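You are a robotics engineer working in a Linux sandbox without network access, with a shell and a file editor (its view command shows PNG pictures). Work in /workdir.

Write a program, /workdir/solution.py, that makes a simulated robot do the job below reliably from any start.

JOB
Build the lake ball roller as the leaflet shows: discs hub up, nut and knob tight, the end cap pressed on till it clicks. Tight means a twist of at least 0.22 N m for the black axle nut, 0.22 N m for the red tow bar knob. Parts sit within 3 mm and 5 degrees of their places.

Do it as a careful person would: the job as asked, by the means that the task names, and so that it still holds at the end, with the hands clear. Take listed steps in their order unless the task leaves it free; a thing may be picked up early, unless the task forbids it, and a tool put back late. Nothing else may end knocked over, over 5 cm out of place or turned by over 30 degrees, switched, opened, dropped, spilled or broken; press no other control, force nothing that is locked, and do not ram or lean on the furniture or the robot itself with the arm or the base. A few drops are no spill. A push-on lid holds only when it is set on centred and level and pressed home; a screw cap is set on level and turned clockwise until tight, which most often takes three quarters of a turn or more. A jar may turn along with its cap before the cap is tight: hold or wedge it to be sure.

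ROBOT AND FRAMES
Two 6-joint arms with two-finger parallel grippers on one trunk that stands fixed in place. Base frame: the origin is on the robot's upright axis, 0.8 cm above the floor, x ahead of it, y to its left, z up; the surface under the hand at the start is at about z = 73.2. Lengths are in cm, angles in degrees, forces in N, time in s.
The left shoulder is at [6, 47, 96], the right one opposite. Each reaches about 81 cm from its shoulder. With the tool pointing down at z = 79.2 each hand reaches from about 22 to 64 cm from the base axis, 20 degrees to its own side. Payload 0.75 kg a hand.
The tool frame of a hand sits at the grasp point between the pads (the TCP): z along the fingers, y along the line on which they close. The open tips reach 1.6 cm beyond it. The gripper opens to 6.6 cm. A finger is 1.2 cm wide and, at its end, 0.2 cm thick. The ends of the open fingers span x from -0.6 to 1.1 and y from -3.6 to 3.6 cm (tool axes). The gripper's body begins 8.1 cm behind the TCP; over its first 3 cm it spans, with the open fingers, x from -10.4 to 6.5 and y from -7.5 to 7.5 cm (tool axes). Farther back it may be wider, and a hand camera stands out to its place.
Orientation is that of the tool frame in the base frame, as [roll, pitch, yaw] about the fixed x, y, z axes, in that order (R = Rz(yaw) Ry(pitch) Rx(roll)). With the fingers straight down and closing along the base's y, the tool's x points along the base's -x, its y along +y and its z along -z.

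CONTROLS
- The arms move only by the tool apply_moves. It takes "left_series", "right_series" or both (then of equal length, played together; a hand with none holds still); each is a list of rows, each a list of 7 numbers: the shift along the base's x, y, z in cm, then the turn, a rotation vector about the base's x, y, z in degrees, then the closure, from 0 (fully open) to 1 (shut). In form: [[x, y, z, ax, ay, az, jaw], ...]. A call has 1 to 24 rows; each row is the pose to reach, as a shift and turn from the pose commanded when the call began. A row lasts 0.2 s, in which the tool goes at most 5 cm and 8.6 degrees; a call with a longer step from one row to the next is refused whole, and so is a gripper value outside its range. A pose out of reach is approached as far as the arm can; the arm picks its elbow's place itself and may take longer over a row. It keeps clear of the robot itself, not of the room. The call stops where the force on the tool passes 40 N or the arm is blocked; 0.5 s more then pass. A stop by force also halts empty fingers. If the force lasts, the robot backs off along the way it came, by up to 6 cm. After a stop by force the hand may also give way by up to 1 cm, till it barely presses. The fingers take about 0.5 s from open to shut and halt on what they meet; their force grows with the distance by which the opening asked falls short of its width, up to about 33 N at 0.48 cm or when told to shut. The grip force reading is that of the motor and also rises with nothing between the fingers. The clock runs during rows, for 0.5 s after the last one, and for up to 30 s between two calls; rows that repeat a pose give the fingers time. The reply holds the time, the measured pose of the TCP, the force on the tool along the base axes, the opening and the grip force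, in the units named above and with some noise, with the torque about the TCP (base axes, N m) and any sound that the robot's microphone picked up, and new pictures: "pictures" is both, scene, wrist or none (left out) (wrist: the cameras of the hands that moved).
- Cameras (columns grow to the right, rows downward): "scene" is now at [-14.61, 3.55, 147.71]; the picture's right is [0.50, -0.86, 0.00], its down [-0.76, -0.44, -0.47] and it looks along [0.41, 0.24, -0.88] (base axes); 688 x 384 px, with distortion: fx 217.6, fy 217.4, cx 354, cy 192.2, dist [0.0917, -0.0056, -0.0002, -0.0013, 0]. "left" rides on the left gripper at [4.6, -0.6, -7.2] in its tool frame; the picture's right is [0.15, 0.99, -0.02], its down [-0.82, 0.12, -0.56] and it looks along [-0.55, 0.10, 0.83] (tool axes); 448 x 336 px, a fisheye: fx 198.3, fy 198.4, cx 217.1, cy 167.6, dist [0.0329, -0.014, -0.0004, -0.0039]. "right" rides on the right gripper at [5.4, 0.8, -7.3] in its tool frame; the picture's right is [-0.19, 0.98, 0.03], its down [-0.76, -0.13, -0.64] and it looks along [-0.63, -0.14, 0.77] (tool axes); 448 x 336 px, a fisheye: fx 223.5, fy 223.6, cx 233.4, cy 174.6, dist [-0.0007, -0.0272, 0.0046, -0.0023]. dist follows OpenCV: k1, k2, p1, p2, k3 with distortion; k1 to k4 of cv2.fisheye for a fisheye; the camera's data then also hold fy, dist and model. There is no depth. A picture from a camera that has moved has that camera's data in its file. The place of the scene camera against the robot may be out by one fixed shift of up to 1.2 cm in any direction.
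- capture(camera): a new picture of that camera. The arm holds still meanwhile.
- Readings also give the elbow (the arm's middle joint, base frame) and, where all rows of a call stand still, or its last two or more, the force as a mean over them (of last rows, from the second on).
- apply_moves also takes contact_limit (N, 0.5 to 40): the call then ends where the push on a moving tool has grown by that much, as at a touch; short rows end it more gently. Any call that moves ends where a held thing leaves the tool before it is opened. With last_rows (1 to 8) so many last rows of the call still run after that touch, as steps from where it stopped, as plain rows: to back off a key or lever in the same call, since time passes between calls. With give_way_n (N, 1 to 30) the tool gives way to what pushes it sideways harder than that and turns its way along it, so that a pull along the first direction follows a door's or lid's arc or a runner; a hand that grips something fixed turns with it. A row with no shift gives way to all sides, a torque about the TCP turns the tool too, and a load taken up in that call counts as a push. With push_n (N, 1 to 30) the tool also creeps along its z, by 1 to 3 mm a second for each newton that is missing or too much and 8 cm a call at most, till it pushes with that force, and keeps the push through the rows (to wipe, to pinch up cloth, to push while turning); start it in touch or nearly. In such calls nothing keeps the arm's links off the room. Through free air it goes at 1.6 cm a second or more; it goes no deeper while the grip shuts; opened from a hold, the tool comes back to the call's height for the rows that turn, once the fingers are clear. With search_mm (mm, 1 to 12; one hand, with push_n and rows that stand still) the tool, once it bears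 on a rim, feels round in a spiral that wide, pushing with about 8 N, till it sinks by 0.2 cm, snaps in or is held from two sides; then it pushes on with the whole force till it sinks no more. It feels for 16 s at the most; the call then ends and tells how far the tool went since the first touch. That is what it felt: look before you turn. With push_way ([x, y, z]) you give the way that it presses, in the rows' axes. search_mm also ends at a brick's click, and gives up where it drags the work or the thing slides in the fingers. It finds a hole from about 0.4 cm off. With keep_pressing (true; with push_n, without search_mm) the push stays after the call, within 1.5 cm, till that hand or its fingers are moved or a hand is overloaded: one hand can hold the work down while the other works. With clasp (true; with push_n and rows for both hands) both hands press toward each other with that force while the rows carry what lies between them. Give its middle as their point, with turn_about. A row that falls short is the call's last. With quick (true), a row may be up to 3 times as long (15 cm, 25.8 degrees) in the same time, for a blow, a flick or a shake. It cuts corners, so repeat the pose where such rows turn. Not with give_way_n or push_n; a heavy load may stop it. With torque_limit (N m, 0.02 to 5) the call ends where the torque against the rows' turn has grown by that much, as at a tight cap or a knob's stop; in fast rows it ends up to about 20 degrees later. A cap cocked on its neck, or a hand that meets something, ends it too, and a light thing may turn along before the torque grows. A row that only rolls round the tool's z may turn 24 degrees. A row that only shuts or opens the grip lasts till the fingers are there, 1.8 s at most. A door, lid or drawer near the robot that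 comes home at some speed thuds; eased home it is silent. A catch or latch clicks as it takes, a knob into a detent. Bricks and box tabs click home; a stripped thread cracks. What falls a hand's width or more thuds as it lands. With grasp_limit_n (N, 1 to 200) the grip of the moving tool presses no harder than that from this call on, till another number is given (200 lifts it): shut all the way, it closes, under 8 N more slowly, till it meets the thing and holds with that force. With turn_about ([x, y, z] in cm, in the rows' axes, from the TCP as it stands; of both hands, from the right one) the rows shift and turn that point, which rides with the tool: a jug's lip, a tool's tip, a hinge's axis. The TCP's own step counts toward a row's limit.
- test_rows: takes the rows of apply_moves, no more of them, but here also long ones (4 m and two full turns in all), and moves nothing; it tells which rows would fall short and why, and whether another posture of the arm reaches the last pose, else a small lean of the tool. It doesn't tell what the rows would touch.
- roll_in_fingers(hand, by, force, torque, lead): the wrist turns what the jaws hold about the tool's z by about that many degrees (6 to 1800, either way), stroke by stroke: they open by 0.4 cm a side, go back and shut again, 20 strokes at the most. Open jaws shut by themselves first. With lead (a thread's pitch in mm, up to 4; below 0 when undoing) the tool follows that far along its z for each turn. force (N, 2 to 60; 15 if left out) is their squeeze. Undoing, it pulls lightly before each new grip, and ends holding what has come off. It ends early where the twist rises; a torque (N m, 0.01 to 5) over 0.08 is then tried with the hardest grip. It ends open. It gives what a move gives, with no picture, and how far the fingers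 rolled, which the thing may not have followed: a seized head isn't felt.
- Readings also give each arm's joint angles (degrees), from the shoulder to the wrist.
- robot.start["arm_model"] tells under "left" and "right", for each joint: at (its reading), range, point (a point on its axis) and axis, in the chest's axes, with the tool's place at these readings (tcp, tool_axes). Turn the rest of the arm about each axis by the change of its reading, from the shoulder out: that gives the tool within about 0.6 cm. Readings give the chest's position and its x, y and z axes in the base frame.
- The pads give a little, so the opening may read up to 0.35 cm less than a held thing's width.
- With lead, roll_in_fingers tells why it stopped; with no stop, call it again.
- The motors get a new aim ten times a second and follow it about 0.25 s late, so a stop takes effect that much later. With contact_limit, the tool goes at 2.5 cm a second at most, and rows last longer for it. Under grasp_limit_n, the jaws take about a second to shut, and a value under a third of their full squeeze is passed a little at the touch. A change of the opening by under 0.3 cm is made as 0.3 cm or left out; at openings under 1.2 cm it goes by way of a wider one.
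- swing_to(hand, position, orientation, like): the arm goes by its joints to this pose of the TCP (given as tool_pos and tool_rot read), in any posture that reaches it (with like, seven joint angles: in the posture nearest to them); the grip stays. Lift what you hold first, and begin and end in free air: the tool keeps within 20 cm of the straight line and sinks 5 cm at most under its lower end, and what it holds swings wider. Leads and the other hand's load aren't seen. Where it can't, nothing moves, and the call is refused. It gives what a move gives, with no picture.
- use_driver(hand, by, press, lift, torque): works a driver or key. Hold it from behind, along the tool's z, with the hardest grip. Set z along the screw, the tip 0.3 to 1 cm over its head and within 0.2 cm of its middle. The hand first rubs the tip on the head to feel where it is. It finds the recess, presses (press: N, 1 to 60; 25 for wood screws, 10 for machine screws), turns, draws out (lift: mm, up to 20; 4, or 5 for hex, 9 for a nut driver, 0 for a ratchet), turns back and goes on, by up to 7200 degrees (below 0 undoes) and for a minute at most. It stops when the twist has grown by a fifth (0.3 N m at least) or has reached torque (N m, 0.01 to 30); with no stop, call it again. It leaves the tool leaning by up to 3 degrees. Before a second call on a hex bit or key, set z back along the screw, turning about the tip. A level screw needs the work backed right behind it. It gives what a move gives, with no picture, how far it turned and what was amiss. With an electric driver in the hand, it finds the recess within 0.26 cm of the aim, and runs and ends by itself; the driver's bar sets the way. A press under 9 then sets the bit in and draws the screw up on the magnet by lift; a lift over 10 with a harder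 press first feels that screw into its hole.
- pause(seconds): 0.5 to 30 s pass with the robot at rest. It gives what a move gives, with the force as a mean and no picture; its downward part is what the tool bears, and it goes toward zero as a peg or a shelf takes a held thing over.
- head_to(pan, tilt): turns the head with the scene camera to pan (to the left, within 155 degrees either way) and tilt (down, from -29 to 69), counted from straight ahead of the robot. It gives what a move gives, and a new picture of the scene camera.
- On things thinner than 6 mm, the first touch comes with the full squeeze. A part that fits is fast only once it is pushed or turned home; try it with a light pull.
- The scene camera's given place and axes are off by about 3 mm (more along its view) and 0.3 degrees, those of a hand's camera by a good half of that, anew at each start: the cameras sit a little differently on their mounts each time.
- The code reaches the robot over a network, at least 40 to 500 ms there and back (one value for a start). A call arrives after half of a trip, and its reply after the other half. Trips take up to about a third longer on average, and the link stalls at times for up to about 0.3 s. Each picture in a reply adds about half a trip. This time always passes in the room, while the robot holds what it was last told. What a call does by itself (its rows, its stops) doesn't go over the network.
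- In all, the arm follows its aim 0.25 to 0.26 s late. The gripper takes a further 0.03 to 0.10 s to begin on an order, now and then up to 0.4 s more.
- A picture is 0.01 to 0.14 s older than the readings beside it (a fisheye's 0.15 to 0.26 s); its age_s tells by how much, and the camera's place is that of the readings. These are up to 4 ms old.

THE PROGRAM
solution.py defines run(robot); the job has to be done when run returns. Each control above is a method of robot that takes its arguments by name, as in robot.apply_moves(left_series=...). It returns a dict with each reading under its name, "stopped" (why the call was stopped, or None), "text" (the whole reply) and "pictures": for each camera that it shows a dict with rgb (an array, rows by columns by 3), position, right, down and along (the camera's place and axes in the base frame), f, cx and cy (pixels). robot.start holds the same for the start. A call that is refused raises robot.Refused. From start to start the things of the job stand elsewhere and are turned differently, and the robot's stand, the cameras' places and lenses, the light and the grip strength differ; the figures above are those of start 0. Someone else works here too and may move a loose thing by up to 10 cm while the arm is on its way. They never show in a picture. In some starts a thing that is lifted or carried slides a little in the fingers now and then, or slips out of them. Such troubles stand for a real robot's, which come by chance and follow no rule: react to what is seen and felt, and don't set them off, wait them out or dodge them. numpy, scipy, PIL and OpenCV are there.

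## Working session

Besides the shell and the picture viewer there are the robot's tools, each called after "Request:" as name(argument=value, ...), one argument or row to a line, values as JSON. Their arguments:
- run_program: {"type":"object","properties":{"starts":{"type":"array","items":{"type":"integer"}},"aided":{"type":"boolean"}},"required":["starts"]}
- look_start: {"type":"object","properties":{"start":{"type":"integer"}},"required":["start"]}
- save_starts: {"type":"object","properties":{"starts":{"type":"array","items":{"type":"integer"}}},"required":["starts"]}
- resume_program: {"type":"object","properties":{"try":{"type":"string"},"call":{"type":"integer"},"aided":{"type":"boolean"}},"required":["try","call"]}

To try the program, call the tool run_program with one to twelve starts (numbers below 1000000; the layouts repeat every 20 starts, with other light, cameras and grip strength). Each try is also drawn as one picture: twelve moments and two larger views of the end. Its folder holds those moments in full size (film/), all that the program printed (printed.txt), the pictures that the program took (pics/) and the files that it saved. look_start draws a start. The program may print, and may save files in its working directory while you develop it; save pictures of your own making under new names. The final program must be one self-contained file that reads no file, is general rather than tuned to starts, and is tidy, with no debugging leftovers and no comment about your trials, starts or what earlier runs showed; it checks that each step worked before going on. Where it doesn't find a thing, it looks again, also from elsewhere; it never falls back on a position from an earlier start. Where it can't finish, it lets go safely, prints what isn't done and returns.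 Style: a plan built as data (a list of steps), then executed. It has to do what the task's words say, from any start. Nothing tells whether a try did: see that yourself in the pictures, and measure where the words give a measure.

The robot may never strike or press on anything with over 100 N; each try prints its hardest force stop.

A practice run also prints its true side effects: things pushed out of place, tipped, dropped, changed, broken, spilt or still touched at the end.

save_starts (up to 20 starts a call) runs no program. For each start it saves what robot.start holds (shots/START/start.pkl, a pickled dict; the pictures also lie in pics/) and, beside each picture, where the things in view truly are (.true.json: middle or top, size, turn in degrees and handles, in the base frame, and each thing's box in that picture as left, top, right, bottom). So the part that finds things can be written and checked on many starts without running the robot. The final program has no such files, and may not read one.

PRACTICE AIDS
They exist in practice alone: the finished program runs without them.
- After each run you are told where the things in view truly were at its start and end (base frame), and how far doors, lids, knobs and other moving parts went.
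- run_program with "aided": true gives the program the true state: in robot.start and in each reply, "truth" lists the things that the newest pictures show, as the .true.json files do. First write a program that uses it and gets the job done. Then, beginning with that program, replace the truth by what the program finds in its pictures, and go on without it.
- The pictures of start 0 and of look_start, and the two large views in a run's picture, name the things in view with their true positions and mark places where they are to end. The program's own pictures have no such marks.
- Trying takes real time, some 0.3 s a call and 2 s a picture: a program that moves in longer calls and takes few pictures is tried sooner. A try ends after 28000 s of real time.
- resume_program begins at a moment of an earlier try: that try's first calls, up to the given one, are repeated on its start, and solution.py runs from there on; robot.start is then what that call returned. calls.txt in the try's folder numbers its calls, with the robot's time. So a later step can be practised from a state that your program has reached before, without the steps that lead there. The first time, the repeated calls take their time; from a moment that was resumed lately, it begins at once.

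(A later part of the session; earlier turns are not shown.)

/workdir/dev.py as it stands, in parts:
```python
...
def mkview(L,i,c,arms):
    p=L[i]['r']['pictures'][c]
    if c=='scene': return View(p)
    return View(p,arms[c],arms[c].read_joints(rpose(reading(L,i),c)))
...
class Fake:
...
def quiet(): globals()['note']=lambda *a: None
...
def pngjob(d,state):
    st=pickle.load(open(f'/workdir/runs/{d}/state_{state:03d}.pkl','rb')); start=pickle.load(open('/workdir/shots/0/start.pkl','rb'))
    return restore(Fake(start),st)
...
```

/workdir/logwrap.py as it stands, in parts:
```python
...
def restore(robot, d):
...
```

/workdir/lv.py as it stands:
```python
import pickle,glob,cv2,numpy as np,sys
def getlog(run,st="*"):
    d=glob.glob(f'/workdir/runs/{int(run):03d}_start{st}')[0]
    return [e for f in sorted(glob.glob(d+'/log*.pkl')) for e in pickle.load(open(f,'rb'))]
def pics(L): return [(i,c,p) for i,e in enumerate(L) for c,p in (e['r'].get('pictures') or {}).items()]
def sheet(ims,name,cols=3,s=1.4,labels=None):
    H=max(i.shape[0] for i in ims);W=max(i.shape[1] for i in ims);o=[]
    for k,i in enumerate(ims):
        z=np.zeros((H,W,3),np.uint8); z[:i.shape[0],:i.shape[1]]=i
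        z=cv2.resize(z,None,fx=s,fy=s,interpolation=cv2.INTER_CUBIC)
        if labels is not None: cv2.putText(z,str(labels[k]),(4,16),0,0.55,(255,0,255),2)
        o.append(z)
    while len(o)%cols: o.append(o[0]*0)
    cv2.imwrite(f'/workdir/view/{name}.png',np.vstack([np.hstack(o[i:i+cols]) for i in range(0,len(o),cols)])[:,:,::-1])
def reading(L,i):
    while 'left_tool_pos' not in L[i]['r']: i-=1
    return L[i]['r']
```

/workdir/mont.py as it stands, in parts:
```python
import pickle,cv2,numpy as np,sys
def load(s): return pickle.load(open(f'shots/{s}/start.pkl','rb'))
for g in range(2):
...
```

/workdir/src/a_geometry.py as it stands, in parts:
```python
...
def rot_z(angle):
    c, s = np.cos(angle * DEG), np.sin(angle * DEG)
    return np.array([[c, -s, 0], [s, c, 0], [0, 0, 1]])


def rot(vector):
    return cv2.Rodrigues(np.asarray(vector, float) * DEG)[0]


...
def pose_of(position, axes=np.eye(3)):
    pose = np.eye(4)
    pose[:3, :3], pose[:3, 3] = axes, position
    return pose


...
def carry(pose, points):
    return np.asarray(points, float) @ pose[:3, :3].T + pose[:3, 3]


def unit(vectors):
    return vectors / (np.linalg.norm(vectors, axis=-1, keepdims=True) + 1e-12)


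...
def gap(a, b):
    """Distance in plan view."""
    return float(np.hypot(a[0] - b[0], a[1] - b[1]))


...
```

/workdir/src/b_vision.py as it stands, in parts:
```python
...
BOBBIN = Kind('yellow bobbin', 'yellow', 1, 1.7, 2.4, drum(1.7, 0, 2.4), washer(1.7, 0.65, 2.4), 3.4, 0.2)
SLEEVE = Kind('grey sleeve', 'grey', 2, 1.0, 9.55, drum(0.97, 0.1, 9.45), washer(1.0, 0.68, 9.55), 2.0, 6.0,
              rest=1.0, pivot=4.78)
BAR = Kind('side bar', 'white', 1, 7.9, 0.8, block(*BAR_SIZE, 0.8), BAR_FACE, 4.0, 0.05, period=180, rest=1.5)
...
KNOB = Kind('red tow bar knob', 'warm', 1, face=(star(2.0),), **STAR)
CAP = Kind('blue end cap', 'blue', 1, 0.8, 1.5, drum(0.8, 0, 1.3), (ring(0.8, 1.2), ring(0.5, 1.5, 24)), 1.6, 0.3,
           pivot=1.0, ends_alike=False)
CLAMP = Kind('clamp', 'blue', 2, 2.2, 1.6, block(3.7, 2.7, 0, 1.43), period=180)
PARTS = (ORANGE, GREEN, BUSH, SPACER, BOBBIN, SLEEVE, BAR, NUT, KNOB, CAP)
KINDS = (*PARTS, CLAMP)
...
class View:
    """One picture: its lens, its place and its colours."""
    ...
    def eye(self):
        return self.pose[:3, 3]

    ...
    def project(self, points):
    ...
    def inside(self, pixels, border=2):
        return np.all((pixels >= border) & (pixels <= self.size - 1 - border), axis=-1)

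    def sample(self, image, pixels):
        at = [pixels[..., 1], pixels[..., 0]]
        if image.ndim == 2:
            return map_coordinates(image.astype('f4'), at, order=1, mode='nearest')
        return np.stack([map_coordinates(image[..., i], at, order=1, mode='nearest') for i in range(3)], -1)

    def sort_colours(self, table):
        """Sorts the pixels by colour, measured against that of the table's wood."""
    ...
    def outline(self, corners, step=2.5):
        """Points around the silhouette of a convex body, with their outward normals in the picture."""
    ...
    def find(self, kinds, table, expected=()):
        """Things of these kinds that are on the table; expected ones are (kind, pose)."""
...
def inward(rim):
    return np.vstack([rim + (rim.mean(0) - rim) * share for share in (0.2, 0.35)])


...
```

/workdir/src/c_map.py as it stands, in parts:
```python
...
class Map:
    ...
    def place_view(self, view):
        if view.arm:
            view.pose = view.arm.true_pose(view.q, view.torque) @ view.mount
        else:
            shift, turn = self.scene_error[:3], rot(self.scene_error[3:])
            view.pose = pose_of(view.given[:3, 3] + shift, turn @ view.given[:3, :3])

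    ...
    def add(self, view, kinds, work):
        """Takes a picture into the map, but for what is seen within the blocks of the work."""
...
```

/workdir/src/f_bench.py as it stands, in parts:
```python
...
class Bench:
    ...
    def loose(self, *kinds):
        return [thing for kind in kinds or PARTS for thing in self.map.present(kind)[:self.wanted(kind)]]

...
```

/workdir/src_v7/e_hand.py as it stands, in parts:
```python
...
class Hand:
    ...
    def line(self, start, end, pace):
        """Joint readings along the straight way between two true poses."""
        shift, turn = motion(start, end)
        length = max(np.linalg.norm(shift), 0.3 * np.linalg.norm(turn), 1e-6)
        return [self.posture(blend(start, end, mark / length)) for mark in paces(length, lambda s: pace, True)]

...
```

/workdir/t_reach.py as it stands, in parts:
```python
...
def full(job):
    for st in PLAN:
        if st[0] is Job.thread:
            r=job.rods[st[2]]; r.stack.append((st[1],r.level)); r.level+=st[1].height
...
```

View /workdir/view/a.png

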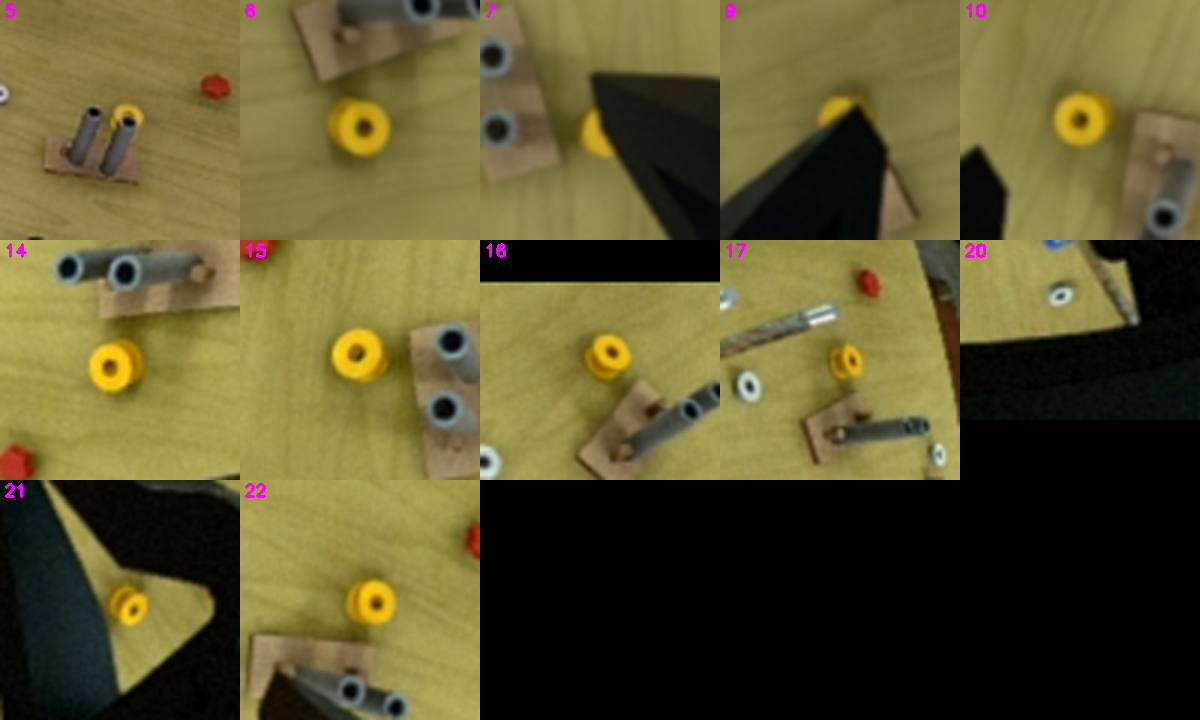

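```bash
cd /workdir && cat > t_tone.py <<'E'
from dev import *
import dev,os
quiet()
rows=[];seen=set()
for d in sorted(glob.glob('runs/0*_start*'),reverse=True):
    run=int(d[5:8]); s=int(d.split('start')[1]); st=sorted(glob.glob(d+'/state_*'))
    if s in seen or run<22 or len(st)<2 or not os.path.exists(d+'/log00.pkl') or not st[0].endswith('000.pkl'): continue
    call=int(st[1][-7:-4])
    if call>40: continue
    try:
        L=pickle.load(open(d+'/log00.pkl','rb')); job=restore(Fake(L[0]['r']),pickle.load(open(st[1],'rb')))
    except Exception as e: print(d,e); continue
    seen.add(s); arms={'left':job.left.arm,'right':job.right.arm}
    things=[(t.kind,job.map.pose(t)) for t in job.loose(*KINDS) if t.credit>1]
    if s==143: things.append((BOBBIN,pose_of([46.8,-8.75,job.map.table])))
    for i,c,p in pics(L):
        if i==0 or i>call: continue
        v=mkview(L,i,c,arms); job.map.place_view(v); v.sort_colours(job.map.table)
        logs=np.log(cv2.GaussianBlur(v.rgb.astype('f4'),(0,0),0.8)+12)
        tone=np.dstack([logs[..., 0] - logs[..., 1], logs[..., 2] - logs[..., 1], logs @ np.float32([.3, .6, .1])])
        w=np.median(tone[v.wood],0)
        for k,pose in things:
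            rim=v.project(v.outline(carry(pose,k.body))[0])
            if not v.inside(rim,6).all() or gap(pose[:,3],v.eye)>1.2*(v.eye[2]-job.map.table): continue
            around=rim+unit(rim-rim.mean(0))*4
            if v.sample(v.wood,around).mean()<0.8 and k not in (SLEEVE,CLAMP,BAR) or v.sample(v.wood,around).mean()<0.5: continue
            t=np.median(v.sample(tone,inward(rim)),0)
            rows.append((s,c,k.name,*w,*t,max(v.sample(m,inward(rim)).mean() for m in v.colours[k.colour])))
pickle.dump(rows,open('/tmp/tones.pkl','wb')); print(len(seen),len(rows))
E
time OMP_NUM_THREADS=1 python3 t_tone.py
cat > tmp_b.py <<'E'
import pickle,numpy as np,collections
np.set_printoptions(precision=2,suppress=True,linewidth=220)
R=pickle.load(open('/tmp/tones.pkl','rb')); G=collections.defaultdict(list)
for r in R: G[r[2],r[0],r[1]].append(r[3:])
K=collections.defaultdict(list)
for (k,s,c),v in G.items(): K[k].append((s,*np.median(v,0)))
for k,v in K.items():
    v=np.array(v); w=v[:,1:4]; t=v[:,4:7]; d=t-w; paler=(d[:,1]-d[:,0])/(w[:,0]-w[:,1])
    print(k,len(v),'low share',[(int(s),round(x,2)) for s,x in v[np.argsort(v[:,7])[:5]][:,[0,7]]])
    for n,x in (('red',t[:,0]),('blue',t[:,1]),('b-r',t[:,1]-t[:,0]),('redder',d[:,0]),('bluer',d[:,1]),('lighter',d[:,2]),('paler',paler)): print('    ',n,np.percentile(x,[0,2,50,98,100]),end='')
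    print()
print('wood',np.percentile(w,[0,2,50,98,100],axis=0).T, np.percentile(w[:,0]-w[:,1],[0,2,50,98,100]))
E
python3 tmp_b.py
```

```text
33 4393
orange disc 68 low share [(130, np.float64(0.92)), (146, np.float64(0.94)), (125, np.float64(0.97)), (126, np.float64(0.97)), (145, np.float64(0.98))]
     red [0.44 0.44 0.62 0.86 0.89]     blue [-2.13 -1.96 -0.96 -0.47 -0.36]     b-r [-2.76 -2.64 -1.57 -1.04 -0.89]     redder [0.31 0.32 0.46 0.7  0.82]     bluer [-1.73 -1.63 -0.62 -0.13  0.02]     lighter [-0.45 -0.43 -0.21 -0.    0.06]     paler [-4.67 -4.56 -2.47 -0.97 -0.77]
green disc 79 low share [(115, np.float64(0.92)), (128, np.float64(0.93)), (135, np.float64(0.94)), (147, np.float64(1.0)), (146, np.float64(1.0))]
     red [-1.71 -1.55 -1.03 -0.76 -0.71]     blue [-1.4  -1.04 -0.62 -0.38 -0.34]     b-r [0.12 0.16 0.41 0.69 0.82]     redder [-1.76 -1.75 -1.2  -0.87 -0.86]     bluer [-0.79 -0.72 -0.32 -0.04 -0.02]     lighter [-0.72 -0.67 -0.54 -0.22 -0.2 ]     paler [1.19 1.27 1.92 3.19 5.45]
white bush 93 low share [(145, np.float64(0.6)), (125, np.float64(0.74)), (112, np.float64(0.99)), (146, np.float64(0.99)), (117, np.float64(1.0))]
     red [-0.11 -0.1  -0.01  0.07  0.1 ]     blue [-0.2  -0.13 -0.02  0.05  0.08]     b-r [-0.2  -0.14 -0.01  0.1   0.18]     redder [-0.29 -0.29 -0.15 -0.07 -0.04]     bluer [0.12 0.13 0.29 0.47 0.52]     lighter [-0.    0.13  0.33  0.5   0.57]     paler [0.58 0.74 0.98 1.53 2.33]
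black spacer 93 low share [(124, np.float64(0.95)), (133, np.float64(0.95)), (144, np.float64(0.95)), (140, np.float64(0.98)), (118, np.float64(0.98))]
     red [-0.08 -0.03  0.07  0.23  0.31]     blue [-0.42 -0.38 -0.17  0.02  0.12]     b-r [-0.58 -0.49 -0.26  0.    0.2 ]     redder [-0.16 -0.15 -0.06 -0.    0.  ]     bluer [-0.    0.02  0.14  0.27  0.3 ]     lighter [-1.35 -1.26 -1.01 -0.75 -0.6 ]     paler [-0.01  0.08  0.46  1.02  2.44]
yellow bobbin 88 low share [(143, np.float64(0.06)), (143, np.float64(0.29)), (130, np.float64(0.67)), (138, np.float64(0.77)), (125, np.float64(0.9))]
     red [0.   0.01 0.11 0.27 0.3 ]     blue [-1.83 -1.62 -0.94 -0.48 -0.46]     b-r [-2.04 -1.82 -1.09 -0.53 -0.47]     redder [-0.12 -0.12 -0.03  0.1   0.17]     bluer [-1.28 -1.24 -0.62 -0.24 -0.14]     lighter [-0.24 -0.14  0.19  0.33  0.4 ]     paler [-3.86 -3.31 -1.34 -0.3  -0.2 ]
grey sleeve 93 low share [(131, np.float64(0.77)), (124, np.float64(0.77)), (114, np.float64(0.83)), (112, np.float64(0.84)), (125, np.float64(0.84))]
     red [-0.11 -0.08  0.02  0.14  0.15]     blue [-0.23 -0.17 -0.06  0.05  0.1 ]     b-r [-0.28 -0.25 -0.07  0.07  0.16]     redder [-0.23 -0.22 -0.12 -0.05 -0.04]     bluer [0.07 0.11 0.26 0.43 0.48]     lighter [-0.56 -0.54 -0.28 -0.05 -0.03]     paler [0.55 0.57 0.87 1.35 2.15]
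side bar 82 low share [(127, np.float64(0.98)), (116, np.float64(0.98)), (117, np.float64(0.98)), (146, np.float64(0.99)), (147, np.float64(0.99))]
     red [-0.14 -0.14 -0.04  0.03  0.04]     blue [-0.09 -0.08  0.01  0.12  0.13]     b-r [-0.09 -0.06  0.05  0.17  0.25]     redder [-0.33 -0.3  -0.18 -0.09 -0.05]     bluer [0.15 0.16 0.34 0.54 0.59]     lighter [-0.05 -0.02  0.3   0.54  0.56]     paler [0.8  0.9  1.12 1.89 2.81]
black axle nut 86 low share [(112, np.float64(0.89)), (126, np.float64(0.92)), (129, np.float64(0.93)), (140, np.float64(0.93)), (130, np.float64(0.96))]
     red [-0.12 -0.09  0.02  0.17  0.27]     blue [-0.44 -0.34 -0.07  0.06  0.16]     b-r [-0.62 -0.43 -0.09  0.08  0.27]     redder [-0.25 -0.2  -0.11 -0.04 -0.02]     bluer [0.07 0.09 0.22 0.37 0.38]     lighter [-1.31 -1.24 -0.93 -0.6  -0.56]     paler [0.17 0.21 0.79 1.34 2.97]
red tow bar knob 83 low share [(131, np.float64(0.59)), (112, np.float64(0.82)), (117, np.float64(0.99)), (140, np.float64(1.0)), (146, np.float64(1.0))]
     red [0.5  0.55 0.85 1.22 1.29]     blue [-0.78 -0.7  -0.28  0.19  0.21]     b-r [-1.68 -1.66 -1.11 -0.65 -0.6 ]     redder [0.32 0.43 0.73 1.05 1.1 ]     bluer [-0.37 -0.29  0.07  0.43  0.45]     lighter [-0.74 -0.71 -0.48 -0.22 -0.2 ]     paler [-3.82 -3.35 -1.44 -0.51 -0.26]
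blue end cap 77 low share [(143, np.float64(0.0)), (117, np.float64(0.05)), (117, np.float64(0.25)), (116, np.float64(0.29)), (145, np.float64(0.31))]
     red [-0.41 -0.32 -0.14  0.09  0.16]     blue [-0.14  0.02  0.27  0.41  0.49]     b-r [-0.22 -0.02  0.41  0.65  0.7 ]     redder [-0.5  -0.43 -0.28 -0.14 -0.04]     bluer [0.32 0.37 0.57 0.8  0.8 ]     lighter [-0.72 -0.66 -0.45 -0.27 -0.25]     paler [0.65 0.96 1.87 3.51 3.86]
clamp 91 low share [(145, np.float64(0.67)), (114, np.float64(0.72)), (136, np.float64(0.73)), (134, np.float64(0.77)), (124, np.float64(0.8))]
     red [-0.8  -0.78 -0.34 -0.05 -0.05]     blue [0.11 0.16 0.46 0.79 0.84]     b-r [0.31 0.41 0.85 1.28 1.35]     redder [-1.   -0.96 -0.48 -0.22 -0.16]     bluer [0.42 0.47 0.75 1.18 1.22]     lighter [-0.81 -0.78 -0.53 -0.29 -0.28]     paler [1.66 1.73 2.84 6.62 9.85]
wood [[ 0.02  0.04  0.13  0.3   0.33]
 [-0.63 -0.54 -0.32 -0.09 -0.07]
 [ 4.67  4.84  5.04  5.27  5.41]] [0.14 0.19 0.48 0.7  0.76]
real	0m10.653s
user	0m10.200s
sys	0m0.331s
```

Request:
save_starts(
  starts=[1000,1001,1002,1003,1004,1005,1006,1007,1008,1009,1010,1011,1012,1013,1014,1015,1016,1017,1018,1019],
)

```text
shots/1000: start.pkl, pics/000_scene.true.json, pics/000_right.true.json, pics/000_left.true.json
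shots/1001: start.pkl, pics/000_scene.true.json, pics/000_right.true.json, pics/000_left.true.json
shots/1002: start.pkl, pics/000_scene.true.json, pics/000_right.true.json, pics/000_left.true.json
shots/1003: start.pkl, pics/000_scene.true.json, pics/000_right.true.json, pics/000_left.true.json
shots/1004: start.pkl, pics/000_scene.true.json, pics/000_right.true.json, pics/000_left.true.json
shots/1005: start.pkl, pics/000_scene.true.json, pics/000_right.true.json, pics/000_left.true.json
shots/1006: start.pkl, pics/000_scene.true.json, pics/000_right.true.json, pics/000_left.true.json
shots/1007: start.pkl, pics/000_scene.true.json, pics/000_right.true.json, pics/000_left.true.json
shots/1008: start.pkl, pics/000_scene.true.json, pics/000_right.true.json, pics/000_left.true.json
shots/1009: start.pkl, pics/000_scene.true.json, pics/000_right.true.json, pics/000_left.true.json
shots/1010: start.pkl, pics/000_scene.true.json, pics/000_right.true.json, pics/000_left.true.json
shots/1011: start.pkl, pics/000_scene.true.json, pics/000_right.true.json, pics/000_left.true.json
shots/1012: start.pkl, pics/000_scene.true.json, pics/000_right.true.json, pics/000_left.true.json
shots/1013: start.pkl, pics/000_scene.true.json, pics/000_right.true.json, pics/000_left.true.json
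shots/1014: start.pkl, pics/000_scene.true.json, pics/000_right.true.json, pics/000_left.true.json
shots/1015: start.pkl, pics/000_scene.true.json, pics/000_right.true.json, pics/000_left.true.json
shots/1016: start.pkl, pics/000_scene.true.json, pics/000_right.true.json, pics/000_left.true.json
shots/1017: start.pkl, pics/000_scene.true.json, pics/000_right.true.json, pics/000_left.true.json
shots/1018: start.pkl, pics/000_scene.true.json, pics/000_right.true.json, pics/000_left.true.json
shots/1019: start.pkl, pics/000_scene.true.json, pics/000_right.true.json, pics/000_left.true.json
```

```bash
cd /workdir && cat > tmp_b.py <<'E'
import pickle,numpy as np,collections,cv2
R=pickle.load(open('/tmp/tones.pkl','rb'))
col={'orange disc':(0,128,255),'yellow bobbin':(0,200,200),'red tow bar knob':(0,0,200),'blue end cap':(255,0,0),'clamp':(255,160,100),'grey sleeve':(128,128,128),'black axle nut':(0,0,0),'black spacer':(60,0,60),'white bush':(200,200,200)}
def plot(fx,fy,xr,yr,names,title):
    im=np.full((500,500,3),255,np.uint8)
    P=lambda x,y:(int((x-xr[0])/(xr[1]-xr[0])*500),int(500-(y-yr[0])/(yr[1]-yr[0])*500))
    for x in np.arange(-3,3,.2): cv2.line(im,P(x,yr[0]),P(x,yr[1]),(225,225,225)); cv2.putText(im,f'{x:.1f}',(P(x,0)[0],495),0,.35,(0,0,0))
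    for y in np.arange(-3,3,.2): cv2.line(im,P(xr[0],y),P(xr[1],y),(225,225,225)); cv2.putText(im,f'{y:.1f}',(2,P(0,y)[1]),0,.35,(0,0,0))
    for r in R:
        if r[2] in names:
            w=np.array(r[3:6]);t=np.array(r[6:9]); cv2.circle(im,P(fx(t,w),fy(t,w)),2,col[r[2]],-1)
    cv2.putText(im,title,(40,14),0,.45,(0,0,0)); return im
W=['orange disc','yellow bobbin','red tow bar knob']; B=['blue end cap','grey sleeve','black axle nut','black spacer','white bush','clamp']
a=plot(lambda t,w:t[0]-w[0],lambda t,w:t[1]-w[1],(-.3,1.2),(-2,.6),W,'redder/bluer')
b=plot(lambda t,w:t[0],lambda t,w:t[1]-w[1],(-.2,1.3),(-2,.6),W,'red/bluer')
c=plot(lambda t,w:t[1]-t[0],lambda t,w:(t[1]-t[0])-(w[1]-w[0]),(-.7,1.0),(-.2,1.6),B,'b-r / rel b-r')
cv2.imwrite('view/b.png',np.hstack([a,b,c]))
E
python3 tmp_b.py
```

```text
(no output)
```

View /workdir/view/b.png

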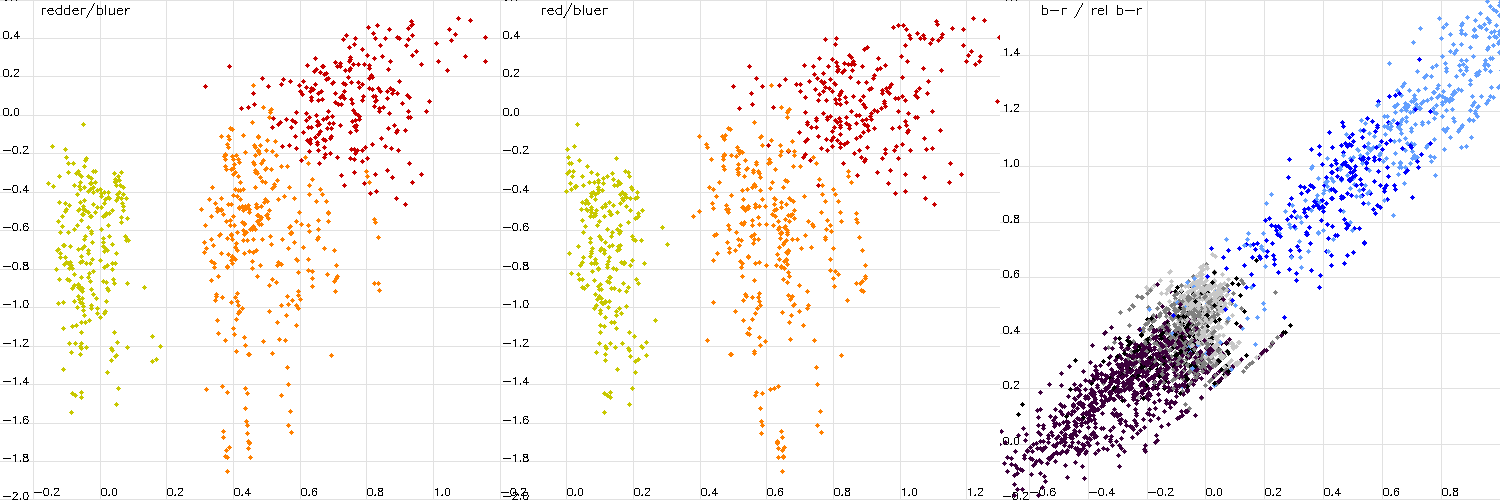

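Request:
save_starts(
  starts=[1020,1021,1022,1023,1024,1025,1026,1027,1028,1029,1030,1031,1032,1033,1034,1035,1036,1037,1038,1039],
)

```text
shots/1020: start.pkl, pics/000_scene.true.json, pics/000_right.true.json, pics/000_left.true.json
shots/1021: start.pkl, pics/000_scene.true.json, pics/000_right.true.json, pics/000_left.true.json
shots/1022: start.pkl, pics/000_scene.true.json, pics/000_right.true.json, pics/000_left.true.json
shots/1023: start.pkl, pics/000_scene.true.json, pics/000_right.true.json, pics/000_left.true.json
shots/1024: start.pkl, pics/000_scene.true.json, pics/000_right.true.json, pics/000_left.true.json
shots/1025: start.pkl, pics/000_scene.true.json, pics/000_right.true.json, pics/000_left.true.json
shots/1026: start.pkl, pics/000_scene.true.json, pics/000_right.true.json, pics/000_left.true.json
shots/1027: start.pkl, pics/000_scene.true.json, pics/000_right.true.json, pics/000_left.true.json
shots/1028: start.pkl, pics/000_scene.true.json, pics/000_right.true.json, pics/000_left.true.json
shots/1029: start.pkl, pics/000_scene.true.json, pics/000_right.true.json, pics/000_left.true.json
shots/1030: start.pkl, pics/000_scene.true.json, pics/000_right.true.json, pics/000_left.true.json
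shots/1031: start.pkl, pics/000_scene.true.json, pics/000_right.true.json, pics/000_left.true.json
shots/1032: start.pkl, pics/000_scene.true.json, pics/000_right.true.json, pics/000_left.true.json
shots/1033: start.pkl, pics/000_scene.true.json, pics/000_right.true.json, pics/000_left.true.json
shots/1034: start.pkl, pics/000_scene.true.json, pics/000_right.true.json, pics/000_left.true.json
shots/1035: start.pkl, pics/000_scene.true.json, pics/000_right.true.json, pics/000_left.true.json
shots/1036: start.pkl, pics/000_scene.true.json, pics/000_right.true.json, pics/000_left.true.json
shots/1037: start.pkl, pics/000_scene.true.json, pics/000_right.true.json, pics/000_left.true.json
shots/1038: start.pkl, pics/000_scene.true.json, pics/000_right.true.json, pics/000_left.true.json
shots/1039: start.pkl, pics/000_scene.true.json, pics/000_right.true.json, pics/000_left.true.json
```

Request:
save_starts(
  starts=[1040,1041,1042,1043,1044,1045,1046,1047,1048,1049,1050,1051,1052,1053,1054,1055,1056,1057,1058,1059],
)

```text
shots/1040: start.pkl, pics/000_scene.true.json, pics/000_right.true.json, pics/000_left.true.json
shots/1041: start.pkl, pics/000_scene.true.json, pics/000_right.true.json, pics/000_left.true.json
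shots/1042: start.pkl, pics/000_scene.true.json, pics/000_right.true.json, pics/000_left.true.json
shots/1043: start.pkl, pics/000_scene.true.json, pics/000_right.true.json, pics/000_left.true.json
shots/1044: start.pkl, pics/000_scene.true.json, pics/000_right.true.json, pics/000_left.true.json
shots/1045: start.pkl, pics/000_scene.true.json, pics/000_right.true.json, pics/000_left.true.json
shots/1046: start.pkl, pics/000_scene.true.json, pics/000_right.true.json, pics/000_left.true.json
shots/1047: start.pkl, pics/000_scene.true.json, pics/000_right.true.json, pics/000_left.true.json
shots/1048: start.pkl, pics/000_scene.true.json, pics/000_right.true.json, pics/000_left.true.json
shots/1049: start.pkl, pics/000_scene.true.json, pics/000_right.true.json, pics/000_left.true.json
shots/1050: start.pkl, pics/000_scene.true.json, pics/000_right.true.json, pics/000_left.true.json
shots/1051: start.pkl, pics/000_scene.true.json, pics/000_right.true.json, pics/000_left.true.json
shots/1052: start.pkl, pics/000_scene.true.json, pics/000_right.true.json, pics/000_left.true.json
shots/1053: start.pkl, pics/000_scene.true.json, pics/000_right.true.json, pics/000_left.true.json
shots/1054: start.pkl, pics/000_scene.true.json, pics/000_right.true.json, pics/000_left.true.json
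shots/1055: start.pkl, pics/000_scene.true.json, pics/000_right.true.json, pics/000_left.true.json
shots/1056: start.pkl, pics/000_scene.true.json, pics/000_right.true.json, pics/000_left.true.json
shots/1057: start.pkl, pics/000_scene.true.json, pics/000_right.true.json, pics/000_left.true.json
shots/1058: start.pkl, pics/000_scene.true.json, pics/000_right.true.json, pics/000_left.true.json
shots/1059: start.pkl, pics/000_scene.true.json, pics/000_right.true.json, pics/000_left.true.json
```

Request:
save_starts(
  starts=[1060,1061,1062,1063,1064,1065,1066,1067,1068,1069,1070,1071,1072,1073,1074,1075,1076,1077,1078,1079],
)

```text
shots/1060: start.pkl, pics/000_scene.true.json, pics/000_right.true.json, pics/000_left.true.json
shots/1061: start.pkl, pics/000_scene.true.json, pics/000_right.true.json, pics/000_left.true.json
shots/1062: start.pkl, pics/000_scene.true.json, pics/000_right.true.json, pics/000_left.true.json
shots/1063: start.pkl, pics/000_scene.true.json, pics/000_right.true.json, pics/000_left.true.json
shots/1064: start.pkl, pics/000_scene.true.json, pics/000_right.true.json, pics/000_left.true.json
shots/1065: start.pkl, pics/000_scene.true.json, pics/000_right.true.json, pics/000_left.true.json
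shots/1066: start.pkl, pics/000_scene.true.json, pics/000_right.true.json, pics/000_left.true.json
shots/1067: start.pkl, pics/000_scene.true.json, pics/000_right.true.json, pics/000_left.true.json
shots/1068: start.pkl, pics/000_scene.true.json, pics/000_right.true.json, pics/000_left.true.json
shots/1069: start.pkl, pics/000_scene.true.json, pics/000_right.true.json, pics/000_left.true.json
shots/1070: start.pkl, pics/000_scene.true.json, pics/000_right.true.json, pics/000_left.true.json
shots/1071: start.pkl, pics/000_scene.true.json, pics/000_right.true.json, pics/000_left.true.json
shots/1072: start.pkl, pics/000_scene.true.json, pics/000_right.true.json, pics/000_left.true.json
shots/1073: start.pkl, pics/000_scene.true.json, pics/000_right.true.json, pics/000_left.true.json
shots/1074: start.pkl, pics/000_scene.true.json, pics/000_right.true.json, pics/000_left.true.json
shots/1075: start.pkl, pics/000_scene.true.json, pics/000_right.true.json, pics/000_left.true.json
shots/1076: start.pkl, pics/000_scene.true.json, pics/000_right.true.json, pics/000_left.true.json
shots/1077: start.pkl, pics/000_scene.true.json, pics/000_right.true.json, pics/000_left.true.json
shots/1078: start.pkl, pics/000_scene.true.json, pics/000_right.true.json, pics/000_left.true.json
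shots/1079: start.pkl, pics/000_scene.true.json, pics/000_right.true.json, pics/000_left.true.json
```

Request:
save_starts(
  starts=[1080,1081,1082,1083,1084,1085,1086,1087,1088,1089,1090,1091,1092,1093,1094,1095,1096,1097,1098,1099],
)

```text
shots/1080: start.pkl, pics/000_scene.true.json, pics/000_right.true.json, pics/000_left.true.json
shots/1081: start.pkl, pics/000_scene.true.json, pics/000_right.true.json, pics/000_left.true.json
shots/1082: start.pkl, pics/000_scene.true.json, pics/000_right.true.json, pics/000_left.true.json
shots/1083: start.pkl, pics/000_scene.true.json, pics/000_right.true.json, pics/000_left.true.json
shots/1084: start.pkl, pics/000_scene.true.json, pics/000_right.true.json, pics/000_left.true.json
shots/1085: start.pkl, pics/000_scene.true.json, pics/000_right.true.json, pics/000_left.true.json
shots/1086: start.pkl, pics/000_scene.true.json, pics/000_right.true.json, pics/000_left.true.json
shots/1087: start.pkl, pics/000_scene.true.json, pics/000_right.true.json, pics/000_left.true.json
shots/1088: start.pkl, pics/000_scene.true.json, pics/000_right.true.json, pics/000_left.true.json
shots/1089: start.pkl, pics/000_scene.true.json, pics/000_right.true.json, pics/000_left.true.json
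shots/1090: start.pkl, pics/000_scene.true.json, pics/000_right.true.json, pics/000_left.true.json
shots/1091: start.pkl, pics/000_scene.true.json, pics/000_right.true.json, pics/000_left.true.json
shots/1092: start.pkl, pics/000_scene.true.json, pics/000_right.true.json, pics/000_left.true.json
shots/1093: start.pkl, pics/000_scene.true.json, pics/000_right.true.json, pics/000_left.true.json
shots/1094: start.pkl, pics/000_scene.true.json, pics/000_right.true.json, pics/000_left.true.json
shots/1095: start.pkl, pics/000_scene.true.json, pics/000_right.true.json, pics/000_left.true.json
shots/1096: start.pkl, pics/000_scene.true.json, pics/000_right.true.json, pics/000_left.true.json
shots/1097: start.pkl, pics/000_scene.true.json, pics/000_right.true.json, pics/000_left.true.json
shots/1098: start.pkl, pics/000_scene.true.json, pics/000_right.true.json, pics/000_left.true.json
shots/1099: start.pkl, pics/000_scene.true.json, pics/000_right.true.json, pics/000_left.true.json
```

Request:
save_starts(
  starts=[1100,1101,1102,1103,1104,1105,1106,1107,1108,1109,1110,1111,1112,1113,1114,1115,1116,1117,1118,1119],
)

```text
shots/1100: start.pkl, pics/000_scene.true.json, pics/000_right.true.json, pics/000_left.true.json
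shots/1101: start.pkl, pics/000_scene.true.json, pics/000_right.true.json, pics/000_left.true.json
shots/1102: start.pkl, pics/000_scene.true.json, pics/000_right.true.json, pics/000_left.true.json
shots/1103: start.pkl, pics/000_scene.true.json, pics/000_right.true.json, pics/000_left.true.json
shots/1104: start.pkl, pics/000_scene.true.json, pics/000_right.true.json, pics/000_left.true.json
shots/1105: start.pkl, pics/000_scene.true.json, pics/000_right.true.json, pics/000_left.true.json
shots/1106: start.pkl, pics/000_scene.true.json, pics/000_right.true.json, pics/000_left.true.json
shots/1107: start.pkl, pics/000_scene.true.json, pics/000_right.true.json, pics/000_left.true.json
shots/1108: start.pkl, pics/000_scene.true.json, pics/000_right.true.json, pics/000_left.true.json
shots/1109: start.pkl, pics/000_scene.true.json, pics/000_right.true.json, pics/000_left.true.json
shots/1110: start.pkl, pics/000_scene.true.json, pics/000_right.true.json, pics/000_left.true.json
shots/1111: start.pkl, pics/000_scene.true.json, pics/000_right.true.json, pics/000_left.true.json
shots/1112: start.pkl, pics/000_scene.true.json, pics/000_right.true.json, pics/000_left.true.json
shots/1113: start.pkl, pics/000_scene.true.json, pics/000_right.true.json, pics/000_left.true.json
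shots/1114: start.pkl, pics/000_scene.true.json, pics/000_right.true.json, pics/000_left.true.json
shots/1115: start.pkl, pics/000_scene.true.json, pics/000_right.true.json, pics/000_left.true.json
shots/1116: start.pkl, pics/000_scene.true.json, pics/000_right.true.json, pics/000_left.true.json
shots/1117: start.pkl, pics/000_scene.true.json, pics/000_right.true.json, pics/000_left.true.json
shots/1118: start.pkl, pics/000_scene.true.json, pics/000_right.true.json, pics/000_left.true.json
shots/1119: start.pkl, pics/000_scene.true.json, pics/000_right.true.json, pics/000_left.true.json
```

Request:
save_starts(
  starts=[1120,1121,1122,1123,1124,1125,1126,1127,1128,1129,1130,1131,1132,1133,1134,1135,1136,1137,1138,1139],
)

```text
shots/1120: start.pkl, pics/000_scene.true.json, pics/000_right.true.json, pics/000_left.true.json
shots/1121: start.pkl, pics/000_scene.true.json, pics/000_right.true.json, pics/000_left.true.json
shots/1122: start.pkl, pics/000_scene.true.json, pics/000_right.true.json, pics/000_left.true.json
shots/1123: start.pkl, pics/000_scene.true.json, pics/000_right.true.json, pics/000_left.true.json
shots/1124: start.pkl, pics/000_scene.true.json, pics/000_right.true.json, pics/000_left.true.json
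shots/1125: start.pkl, pics/000_scene.true.json, pics/000_right.true.json, pics/000_left.true.json
shots/1126: start.pkl, pics/000_scene.true.json, pics/000_right.true.json, pics/000_left.true.json
shots/1127: start.pkl, pics/000_scene.true.json, pics/000_right.true.json, pics/000_left.true.json
shots/1128: start.pkl, pics/000_scene.true.json, pics/000_right.true.json, pics/000_left.true.json
shots/1129: start.pkl, pics/000_scene.true.json, pics/000_right.true.json, pics/000_left.true.json
shots/1130: start.pkl, pics/000_scene.true.json, pics/000_right.true.json, pics/000_left.true.json
shots/1131: start.pkl, pics/000_scene.true.json, pics/000_right.true.json, pics/000_left.true.json
shots/1132: start.pkl, pics/000_scene.true.json, pics/000_right.true.json, pics/000_left.true.json
shots/1133: start.pkl, pics/000_scene.true.json, pics/000_right.true.json, pics/000_left.true.json
shots/1134: start.pkl, pics/000_scene.true.json, pics/000_right.true.json, pics/000_left.true.json
shots/1135: start.pkl, pics/000_scene.true.json, pics/000_right.true.json, pics/000_left.true.json
shots/1136: start.pkl, pics/000_scene.true.json, pics/000_right.true.json, pics/000_left.true.json
shots/1137: start.pkl, pics/000_scene.true.json, pics/000_right.true.json, pics/000_left.true.json
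shots/1138: start.pkl, pics/000_scene.true.json, pics/000_right.true.json, pics/000_left.true.json
shots/1139: start.pkl, pics/000_scene.true.json, pics/000_right.true.json, pics/000_left.true.json
```

Request:
save_starts(
  starts=[1140,1141,1142,1143,1144,1145,1146,1147,1148,1149,1150,1151,1152,1153,1154,1155,1156,1157,1158,1159],
)

```text
shots/1140: start.pkl, pics/000_scene.true.json, pics/000_right.true.json, pics/000_left.true.json
shots/1141: start.pkl, pics/000_scene.true.json, pics/000_right.true.json, pics/000_left.true.json
shots/1142: start.pkl, pics/000_scene.true.json, pics/000_right.true.json, pics/000_left.true.json
shots/1143: start.pkl, pics/000_scene.true.json, pics/000_right.true.json, pics/000_left.true.json
shots/1144: start.pkl, pics/000_scene.true.json, pics/000_right.true.json, pics/000_left.true.json
shots/1145: start.pkl, pics/000_scene.true.json, pics/000_right.true.json, pics/000_left.true.json
shots/1146: start.pkl, pics/000_scene.true.json, pics/000_right.true.json, pics/000_left.true.json
shots/1147: start.pkl, pics/000_scene.true.json, pics/000_right.true.json, pics/000_left.true.json
shots/1148: start.pkl, pics/000_scene.true.json, pics/000_right.true.json, pics/000_left.true.json
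shots/1149: start.pkl, pics/000_scene.true.json, pics/000_right.true.json, pics/000_left.true.json
shots/1150: start.pkl, pics/000_scene.true.json, pics/000_right.true.json, pics/000_left.true.json
shots/1151: start.pkl, pics/000_scene.true.json, pics/000_right.true.json, pics/000_left.true.json
shots/1152: start.pkl, pics/000_scene.true.json, pics/000_right.true.json, pics/000_left.true.json
shots/1153: start.pkl, pics/000_scene.true.json, pics/000_right.true.json, pics/000_left.true.json
shots/1154: start.pkl, pics/000_scene.true.json, pics/000_right.true.json, pics/000_left.true.json
shots/1155: start.pkl, pics/000_scene.true.json, pics/000_right.true.json, pics/000_left.true.json
shots/1156: start.pkl, pics/000_scene.true.json, pics/000_right.true.json, pics/000_left.true.json
shots/1157: start.pkl, pics/000_scene.true.json, pics/000_right.true.json, pics/000_left.true.json
shots/1158: start.pkl, pics/000_scene.true.json, pics/000_right.true.json, pics/000_left.true.json
shots/1159: start.pkl, pics/000_scene.true.json, pics/000_right.true.json, pics/000_left.true.json
```

```bash
cd /workdir && python3 -c "
import json;d=json.load(open('shots/1003/pics/000_scene.true.json'));print(d.keys());print(d['things'][:2]);print([t['name'] for t in d['things']])"; cat t_col.py | head -40; df -h . | tail -1
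```

```text
dict_keys(['time_s', 'things'])
[{'name': 'white bush', 'centre': [33.4, -25.9, 75.2], 'size': [2.8, 2.8, 1.2], 'yaw': -152.0, 'tilt': 0, 'foot_top_z': [74.6, 75.8], 'box': [464, 213, 475, 221]}, {'name': 'orange disc', 'centre': [56.5, 62.3, 75.5], 'size': [11.0, 11.0, 1.7], 'yaw': 131.0, 'tilt': 0, 'foot_top_z': [74.6, 76.3]}]
['white bush', 'orange disc', 'black spacer', 'green disc', 'black spacer', 'green disc', 'black spacer', 'green disc', 'black spacer', 'orange disc', 'white bush', 'grey sleeve', 'yellow rope bobbin', 'grey sleeve', 'side bar', 'black axle nut']
from dev import *
from multiprocessing import Pool
def one(a):
    run,s=a; M,arms,L=survey(run,s); out=[]
    things=[t for k in KINDS for t in M.present(k)[:k.count]]
    for v in M.views:
        for t in things:
            m=M.middle(t); X=carry(M.pose(t),t.kind.body); P,N=v.outline(X); u=v.project(P)
            if gap(m,v.eye)>1.2*(v.eye[2]-M.table) or not v.inside(u,4).all(): continue
            around=u+N*4; w=v.sample(v.wood,around).mean()
            if w<.55: continue
            c=v.project(m); inn=np.vstack([u+(c-u)*k for k in(.25,.4)]); tone=v.sample(v.tone,inn)
            x,y=np.int32(c); r=int(np.ptp(u,axis=0).max()*.8)+4; im=np.pad(v.rgb,((r,r),(r,r),(0,0)))[y:y+2*r,x:x+2*r]
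            mk=np.pad(v.colours[t.kind.colour][0],r)[y:y+2*r,x:x+2*r]
            out.append(dict(s=s,cam=v.arm.name if v.arm else 'scene',kind=t.kind.name,ok=t in v.shown,tone=np.median(tone,0),tones=tone,wood=v.woodtone,im=im,mk=mk,i=v.i,sc=v.shown[t].scale if t in v.shown else 0))
    return out
if __name__=='__main__':
    cv2.setNumThreads(1)
    with Pool(2) as p: D=sum(p.map(one,[(8,s) for s in range(20,30)]+[(6,s) for s in (0,2,13,18)]),[])
    pickle.dump(D,open('col.pkl','wb'))
    for k in KINDS:
        d=[x for x in D if x['kind']==k.name]; T=np.array([np.r_[x['tone'][:2],x['tone']-x['wood']] for x in d])
        print(k.name,len(d),'rate %.2f'%np.mean([x['ok'] for x in d]),*np.percentile(T,[2,50,98],axis=0).T,'sc',np.percentile([x['sc'] for x in d if x['ok']],[2,50,98]))
    rng=np.random.default_rng(0); rows=[]
    for k in KINDS:
        d=[x for x in D if x['kind']==k.name and not x['ok']]; rng.shuffle(d); ims=[]
        for x in d[:12]:
            a=cv2.resize(x['im'],(80,80),interpolation=cv2.INTER_CUBIC); m=cv2.resize(x['mk'].astype('u1')*255,(80,80),interpolation=0)
            cv2.putText(m,f"{x['s']}{x['cam'][0]}{x['i']}",(0,10),0,.4,128); ims+=[a,np.dstack([m]*3)]
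        ims+=[np.zeros((80,80,3),'u1')]*(24-len(ims)); rows.append(np.hstack(ims))
    cv2.imwrite('view/a.png',np.vstack(rows)[:,:,::-1])
/dev/vda        252G   14G   68G  17% /
```

```bash
cd /workdir && cat > t_shots.py <<'E'
# detection + colour statistics over the saved start pictures (scene camera)
from dev import *
import dev,os
from multiprocessing import Pool
from scipy.optimize import least_squares
quiet()
NAME={k.name:k for k in PARTS}; NAME['yellow rope bobbin']=BOBBIN
def extra():
    if os.path.exists('/workdir/extra.pkl'): return pickle.load(open('/workdir/extra.pkl','rb'))
    out={}
    for d in sorted(glob.glob('runs/03*_start*')):
        s=int(d.split('start')[1]); st=sorted(glob.glob(d+'/state_*'))
        if len(st)<2 or not st[0].endswith('000.pkl') or s==143: continue
        job=pngjob(d[5:],int(st[1][-7:-4])); T=json.load(open(f'shots/{1000+s%20}/pics/000_scene.true.json'))['things']
        off=np.median([np.array(t['centre'][:2])-min(job.loose(),key=lambda x:gap(x.place,t['centre'])).place for t in T],0)
        out[s%20]=[(t.kind.name,t.place+off,t.yaw) for t in job.loose(KNOB,CAP,CLAMP)]
    pickle.dump(out,open('/workdir/extra.pkl','wb')); return out
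X=extra(); NAME['clamp']=CLAMP
def one(s):
    st=pickle.load(open(f'shots/{s}/start.pkl','rb')); v=View(st['pictures']['scene'])
    T=[t for t in json.load(open(f'shots/{s}/pics/000_scene.true.json'))['things'] if t['name'] in NAME]
    B=[t for t in T if 'box' in t]; table=np.median([t['foot_top_z'][0] for t in T])
    P=np.array([t['centre'] for t in B]); U=np.array([[(t['box'][0]+t['box'][2])/2,(t['box'][1]+t['box'][3])/2] for t in B])
    def res(x):
        v.pose=pose_of(v.given[:3,3]+x[:3],rot(x[3:])@v.given[:3,:3]); return np.r_[(v.project(P)-U).ravel(),x[:3]/.8,x[3:]/.3]
    res(least_squares(res,np.zeros(6),loss='cauchy').x); v.sort_colours(table)
    things=[(NAME[t['name']],pose_of([*t['centre'][:2],t['foot_top_z'][0]],rot_z(t['yaw']))) for t in T if NAME[t['name']] not in (KNOB,CAP)]
    things+=[(NAME[n],pose_of([*p,table],rot_z(y))) for n,p,y in X[s%20]]
    logs=np.log(cv2.GaussianBlur(v.rgb.astype('f4'),(0,0),0.8)+12)
    tone=np.dstack([logs[..., 0] - logs[..., 1], logs[..., 2] - logs[..., 1], logs @ np.float32([.3, .6, .1])])
    w=np.median(tone[v.wood],0); found=v.find(KINDS,table); rows=[]
    for k,pose in things:
        rim=v.project(v.outline(carry(pose,k.body))[0])
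        if not v.inside(rim,6).all(): continue
        around=rim+unit(rim-rim.mean(0))*4; wd=v.sample(v.wood,around).mean()
        if wd<0.8 and k not in (SLEEVE,CLAMP,BAR) or wd<0.5: continue
        t=np.median(v.sample(tone,inward(rim)),0)
        q=max([f.quality for f in found if f.kind is k and gap(f.pose[:,3],pose[:,3])<1.5],default=0)
        rows.append((s,'scene',k.name,*w,*t,q))
    false=[(s,f.kind.name,np.round(f.pose[:2,3]),round(float(f.quality),2),min(things,key=lambda t:gap(f.pose[:,3],t[1][:,3]))[0].name) for f in found if min(gap(f.pose[:,3],p[:,3]) for k,p in things)<1.5 and not any(f.kind is k and gap(f.pose[:,3],p[:,3])<1.5 for k,p in things)]
    return rows,false,(s,table,*w)
if __name__=='__main__':
    cv2.setNumThreads(1)
    with Pool(2) as p: R=p.map(one,range(1000,1160))
    rows=sum([r[0] for r in R],[]); pickle.dump(rows,open('/tmp/tones2.pkl','wb'))
    for k in KINDS:
        d=[r for r in rows if r[2]==k.name]; print(k.name,len(d),'rate %.2f'%np.mean([r[-1]>0 for r in d]),'q %.2f'%np.mean([r[-1] for r in d]),'missed',[r[0] for r in d if r[-1]<=0][:18])
    print('false',sum([r[1] for r in R],[]))
    W=np.array([r[2] for r in R]); pickle.dump(W,open('/tmp/woods.pkl','wb')); print(np.percentile(np.c_[W[:,1:],W[:,2]-W[:,3]],[0,2,50,98,100],axis=0).T)
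E
time OMP_NUM_THREADS=1 python3 t_shots.py; sed -i 's#/tmp/tones.pkl#/tmp/tones2.pkl#' tmp_b.py; python3 tmp_b.py
```

```text
Traceback (most recent call last):
  File "/workdir/t_shots.py", line 18, in <module>
    X=extra(); NAME['clamp']=CLAMP
  File "/workdir/t_shots.py", line 15, in extra
    off=np.median([np.array(t['centre'][:2])-min(job.loose(),key=lambda x:gap(x.place,t['centre'])).place for t in T],0)
                                             ~~~^^^^^^^^^^^^^^^^^^^^^^^^^^^^^^^^^^^^^^^^^^^^^^^^^^^
ValueError: min() iterable argument is empty

real	0m0.762s
user	0m0.444s
sys	0m0.121s
Traceback (most recent call last):
  File "/workdir/tmp_b.py", line 2, in <module>
    R=pickle.load(open('/tmp/tones2.pkl','rb'))
                  ~~~~^^^^^^^^^^^^^^^^^^^^^^^^
FileNotFoundError: [Errno 2] No such file or directory: '/tmp/tones2.pkl'
```

View /workdir/view/b.png

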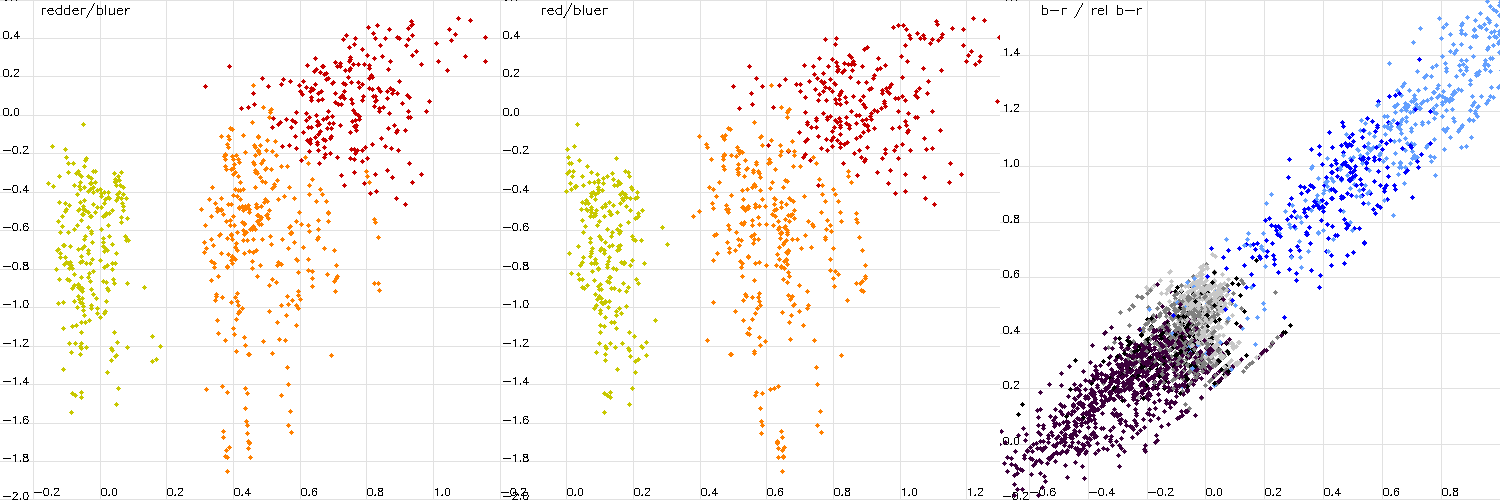

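```bash
cd /workdir && sed -i "s/or s==143: continue/or s==143 or int(st[1][-7:-4])>40 or d[5:8] not in ('030','033','034','039'): continue/" t_shots.py && time OMP_NUM_THREADS=1 python3 t_shots.py && python3 tmp_b.py
```

```text
multiprocessing.pool.RemoteTraceback: 
"""
Traceback (most recent call last):
  File "/workdir/t_shots.py", line 28, in one
    things+=[(NAME[n],pose_of([*p,table],rot_z(y))) for n,p,y in X[s%20]]
                                                                 ~^^^^^^
KeyError: 3
"""

The above exception was the direct cause of the following exception:

Traceback (most recent call last):
  File "/workdir/t_shots.py", line 44, in <module>
    with Pool(2) as p: R=p.map(one,range(1000,1160))
                         ~~~~~^^^^^^^^^^^^^^^^^^^^^^
KeyError: 3

real	0m12.686s
user	0m23.450s
sys	0m0.230s
```

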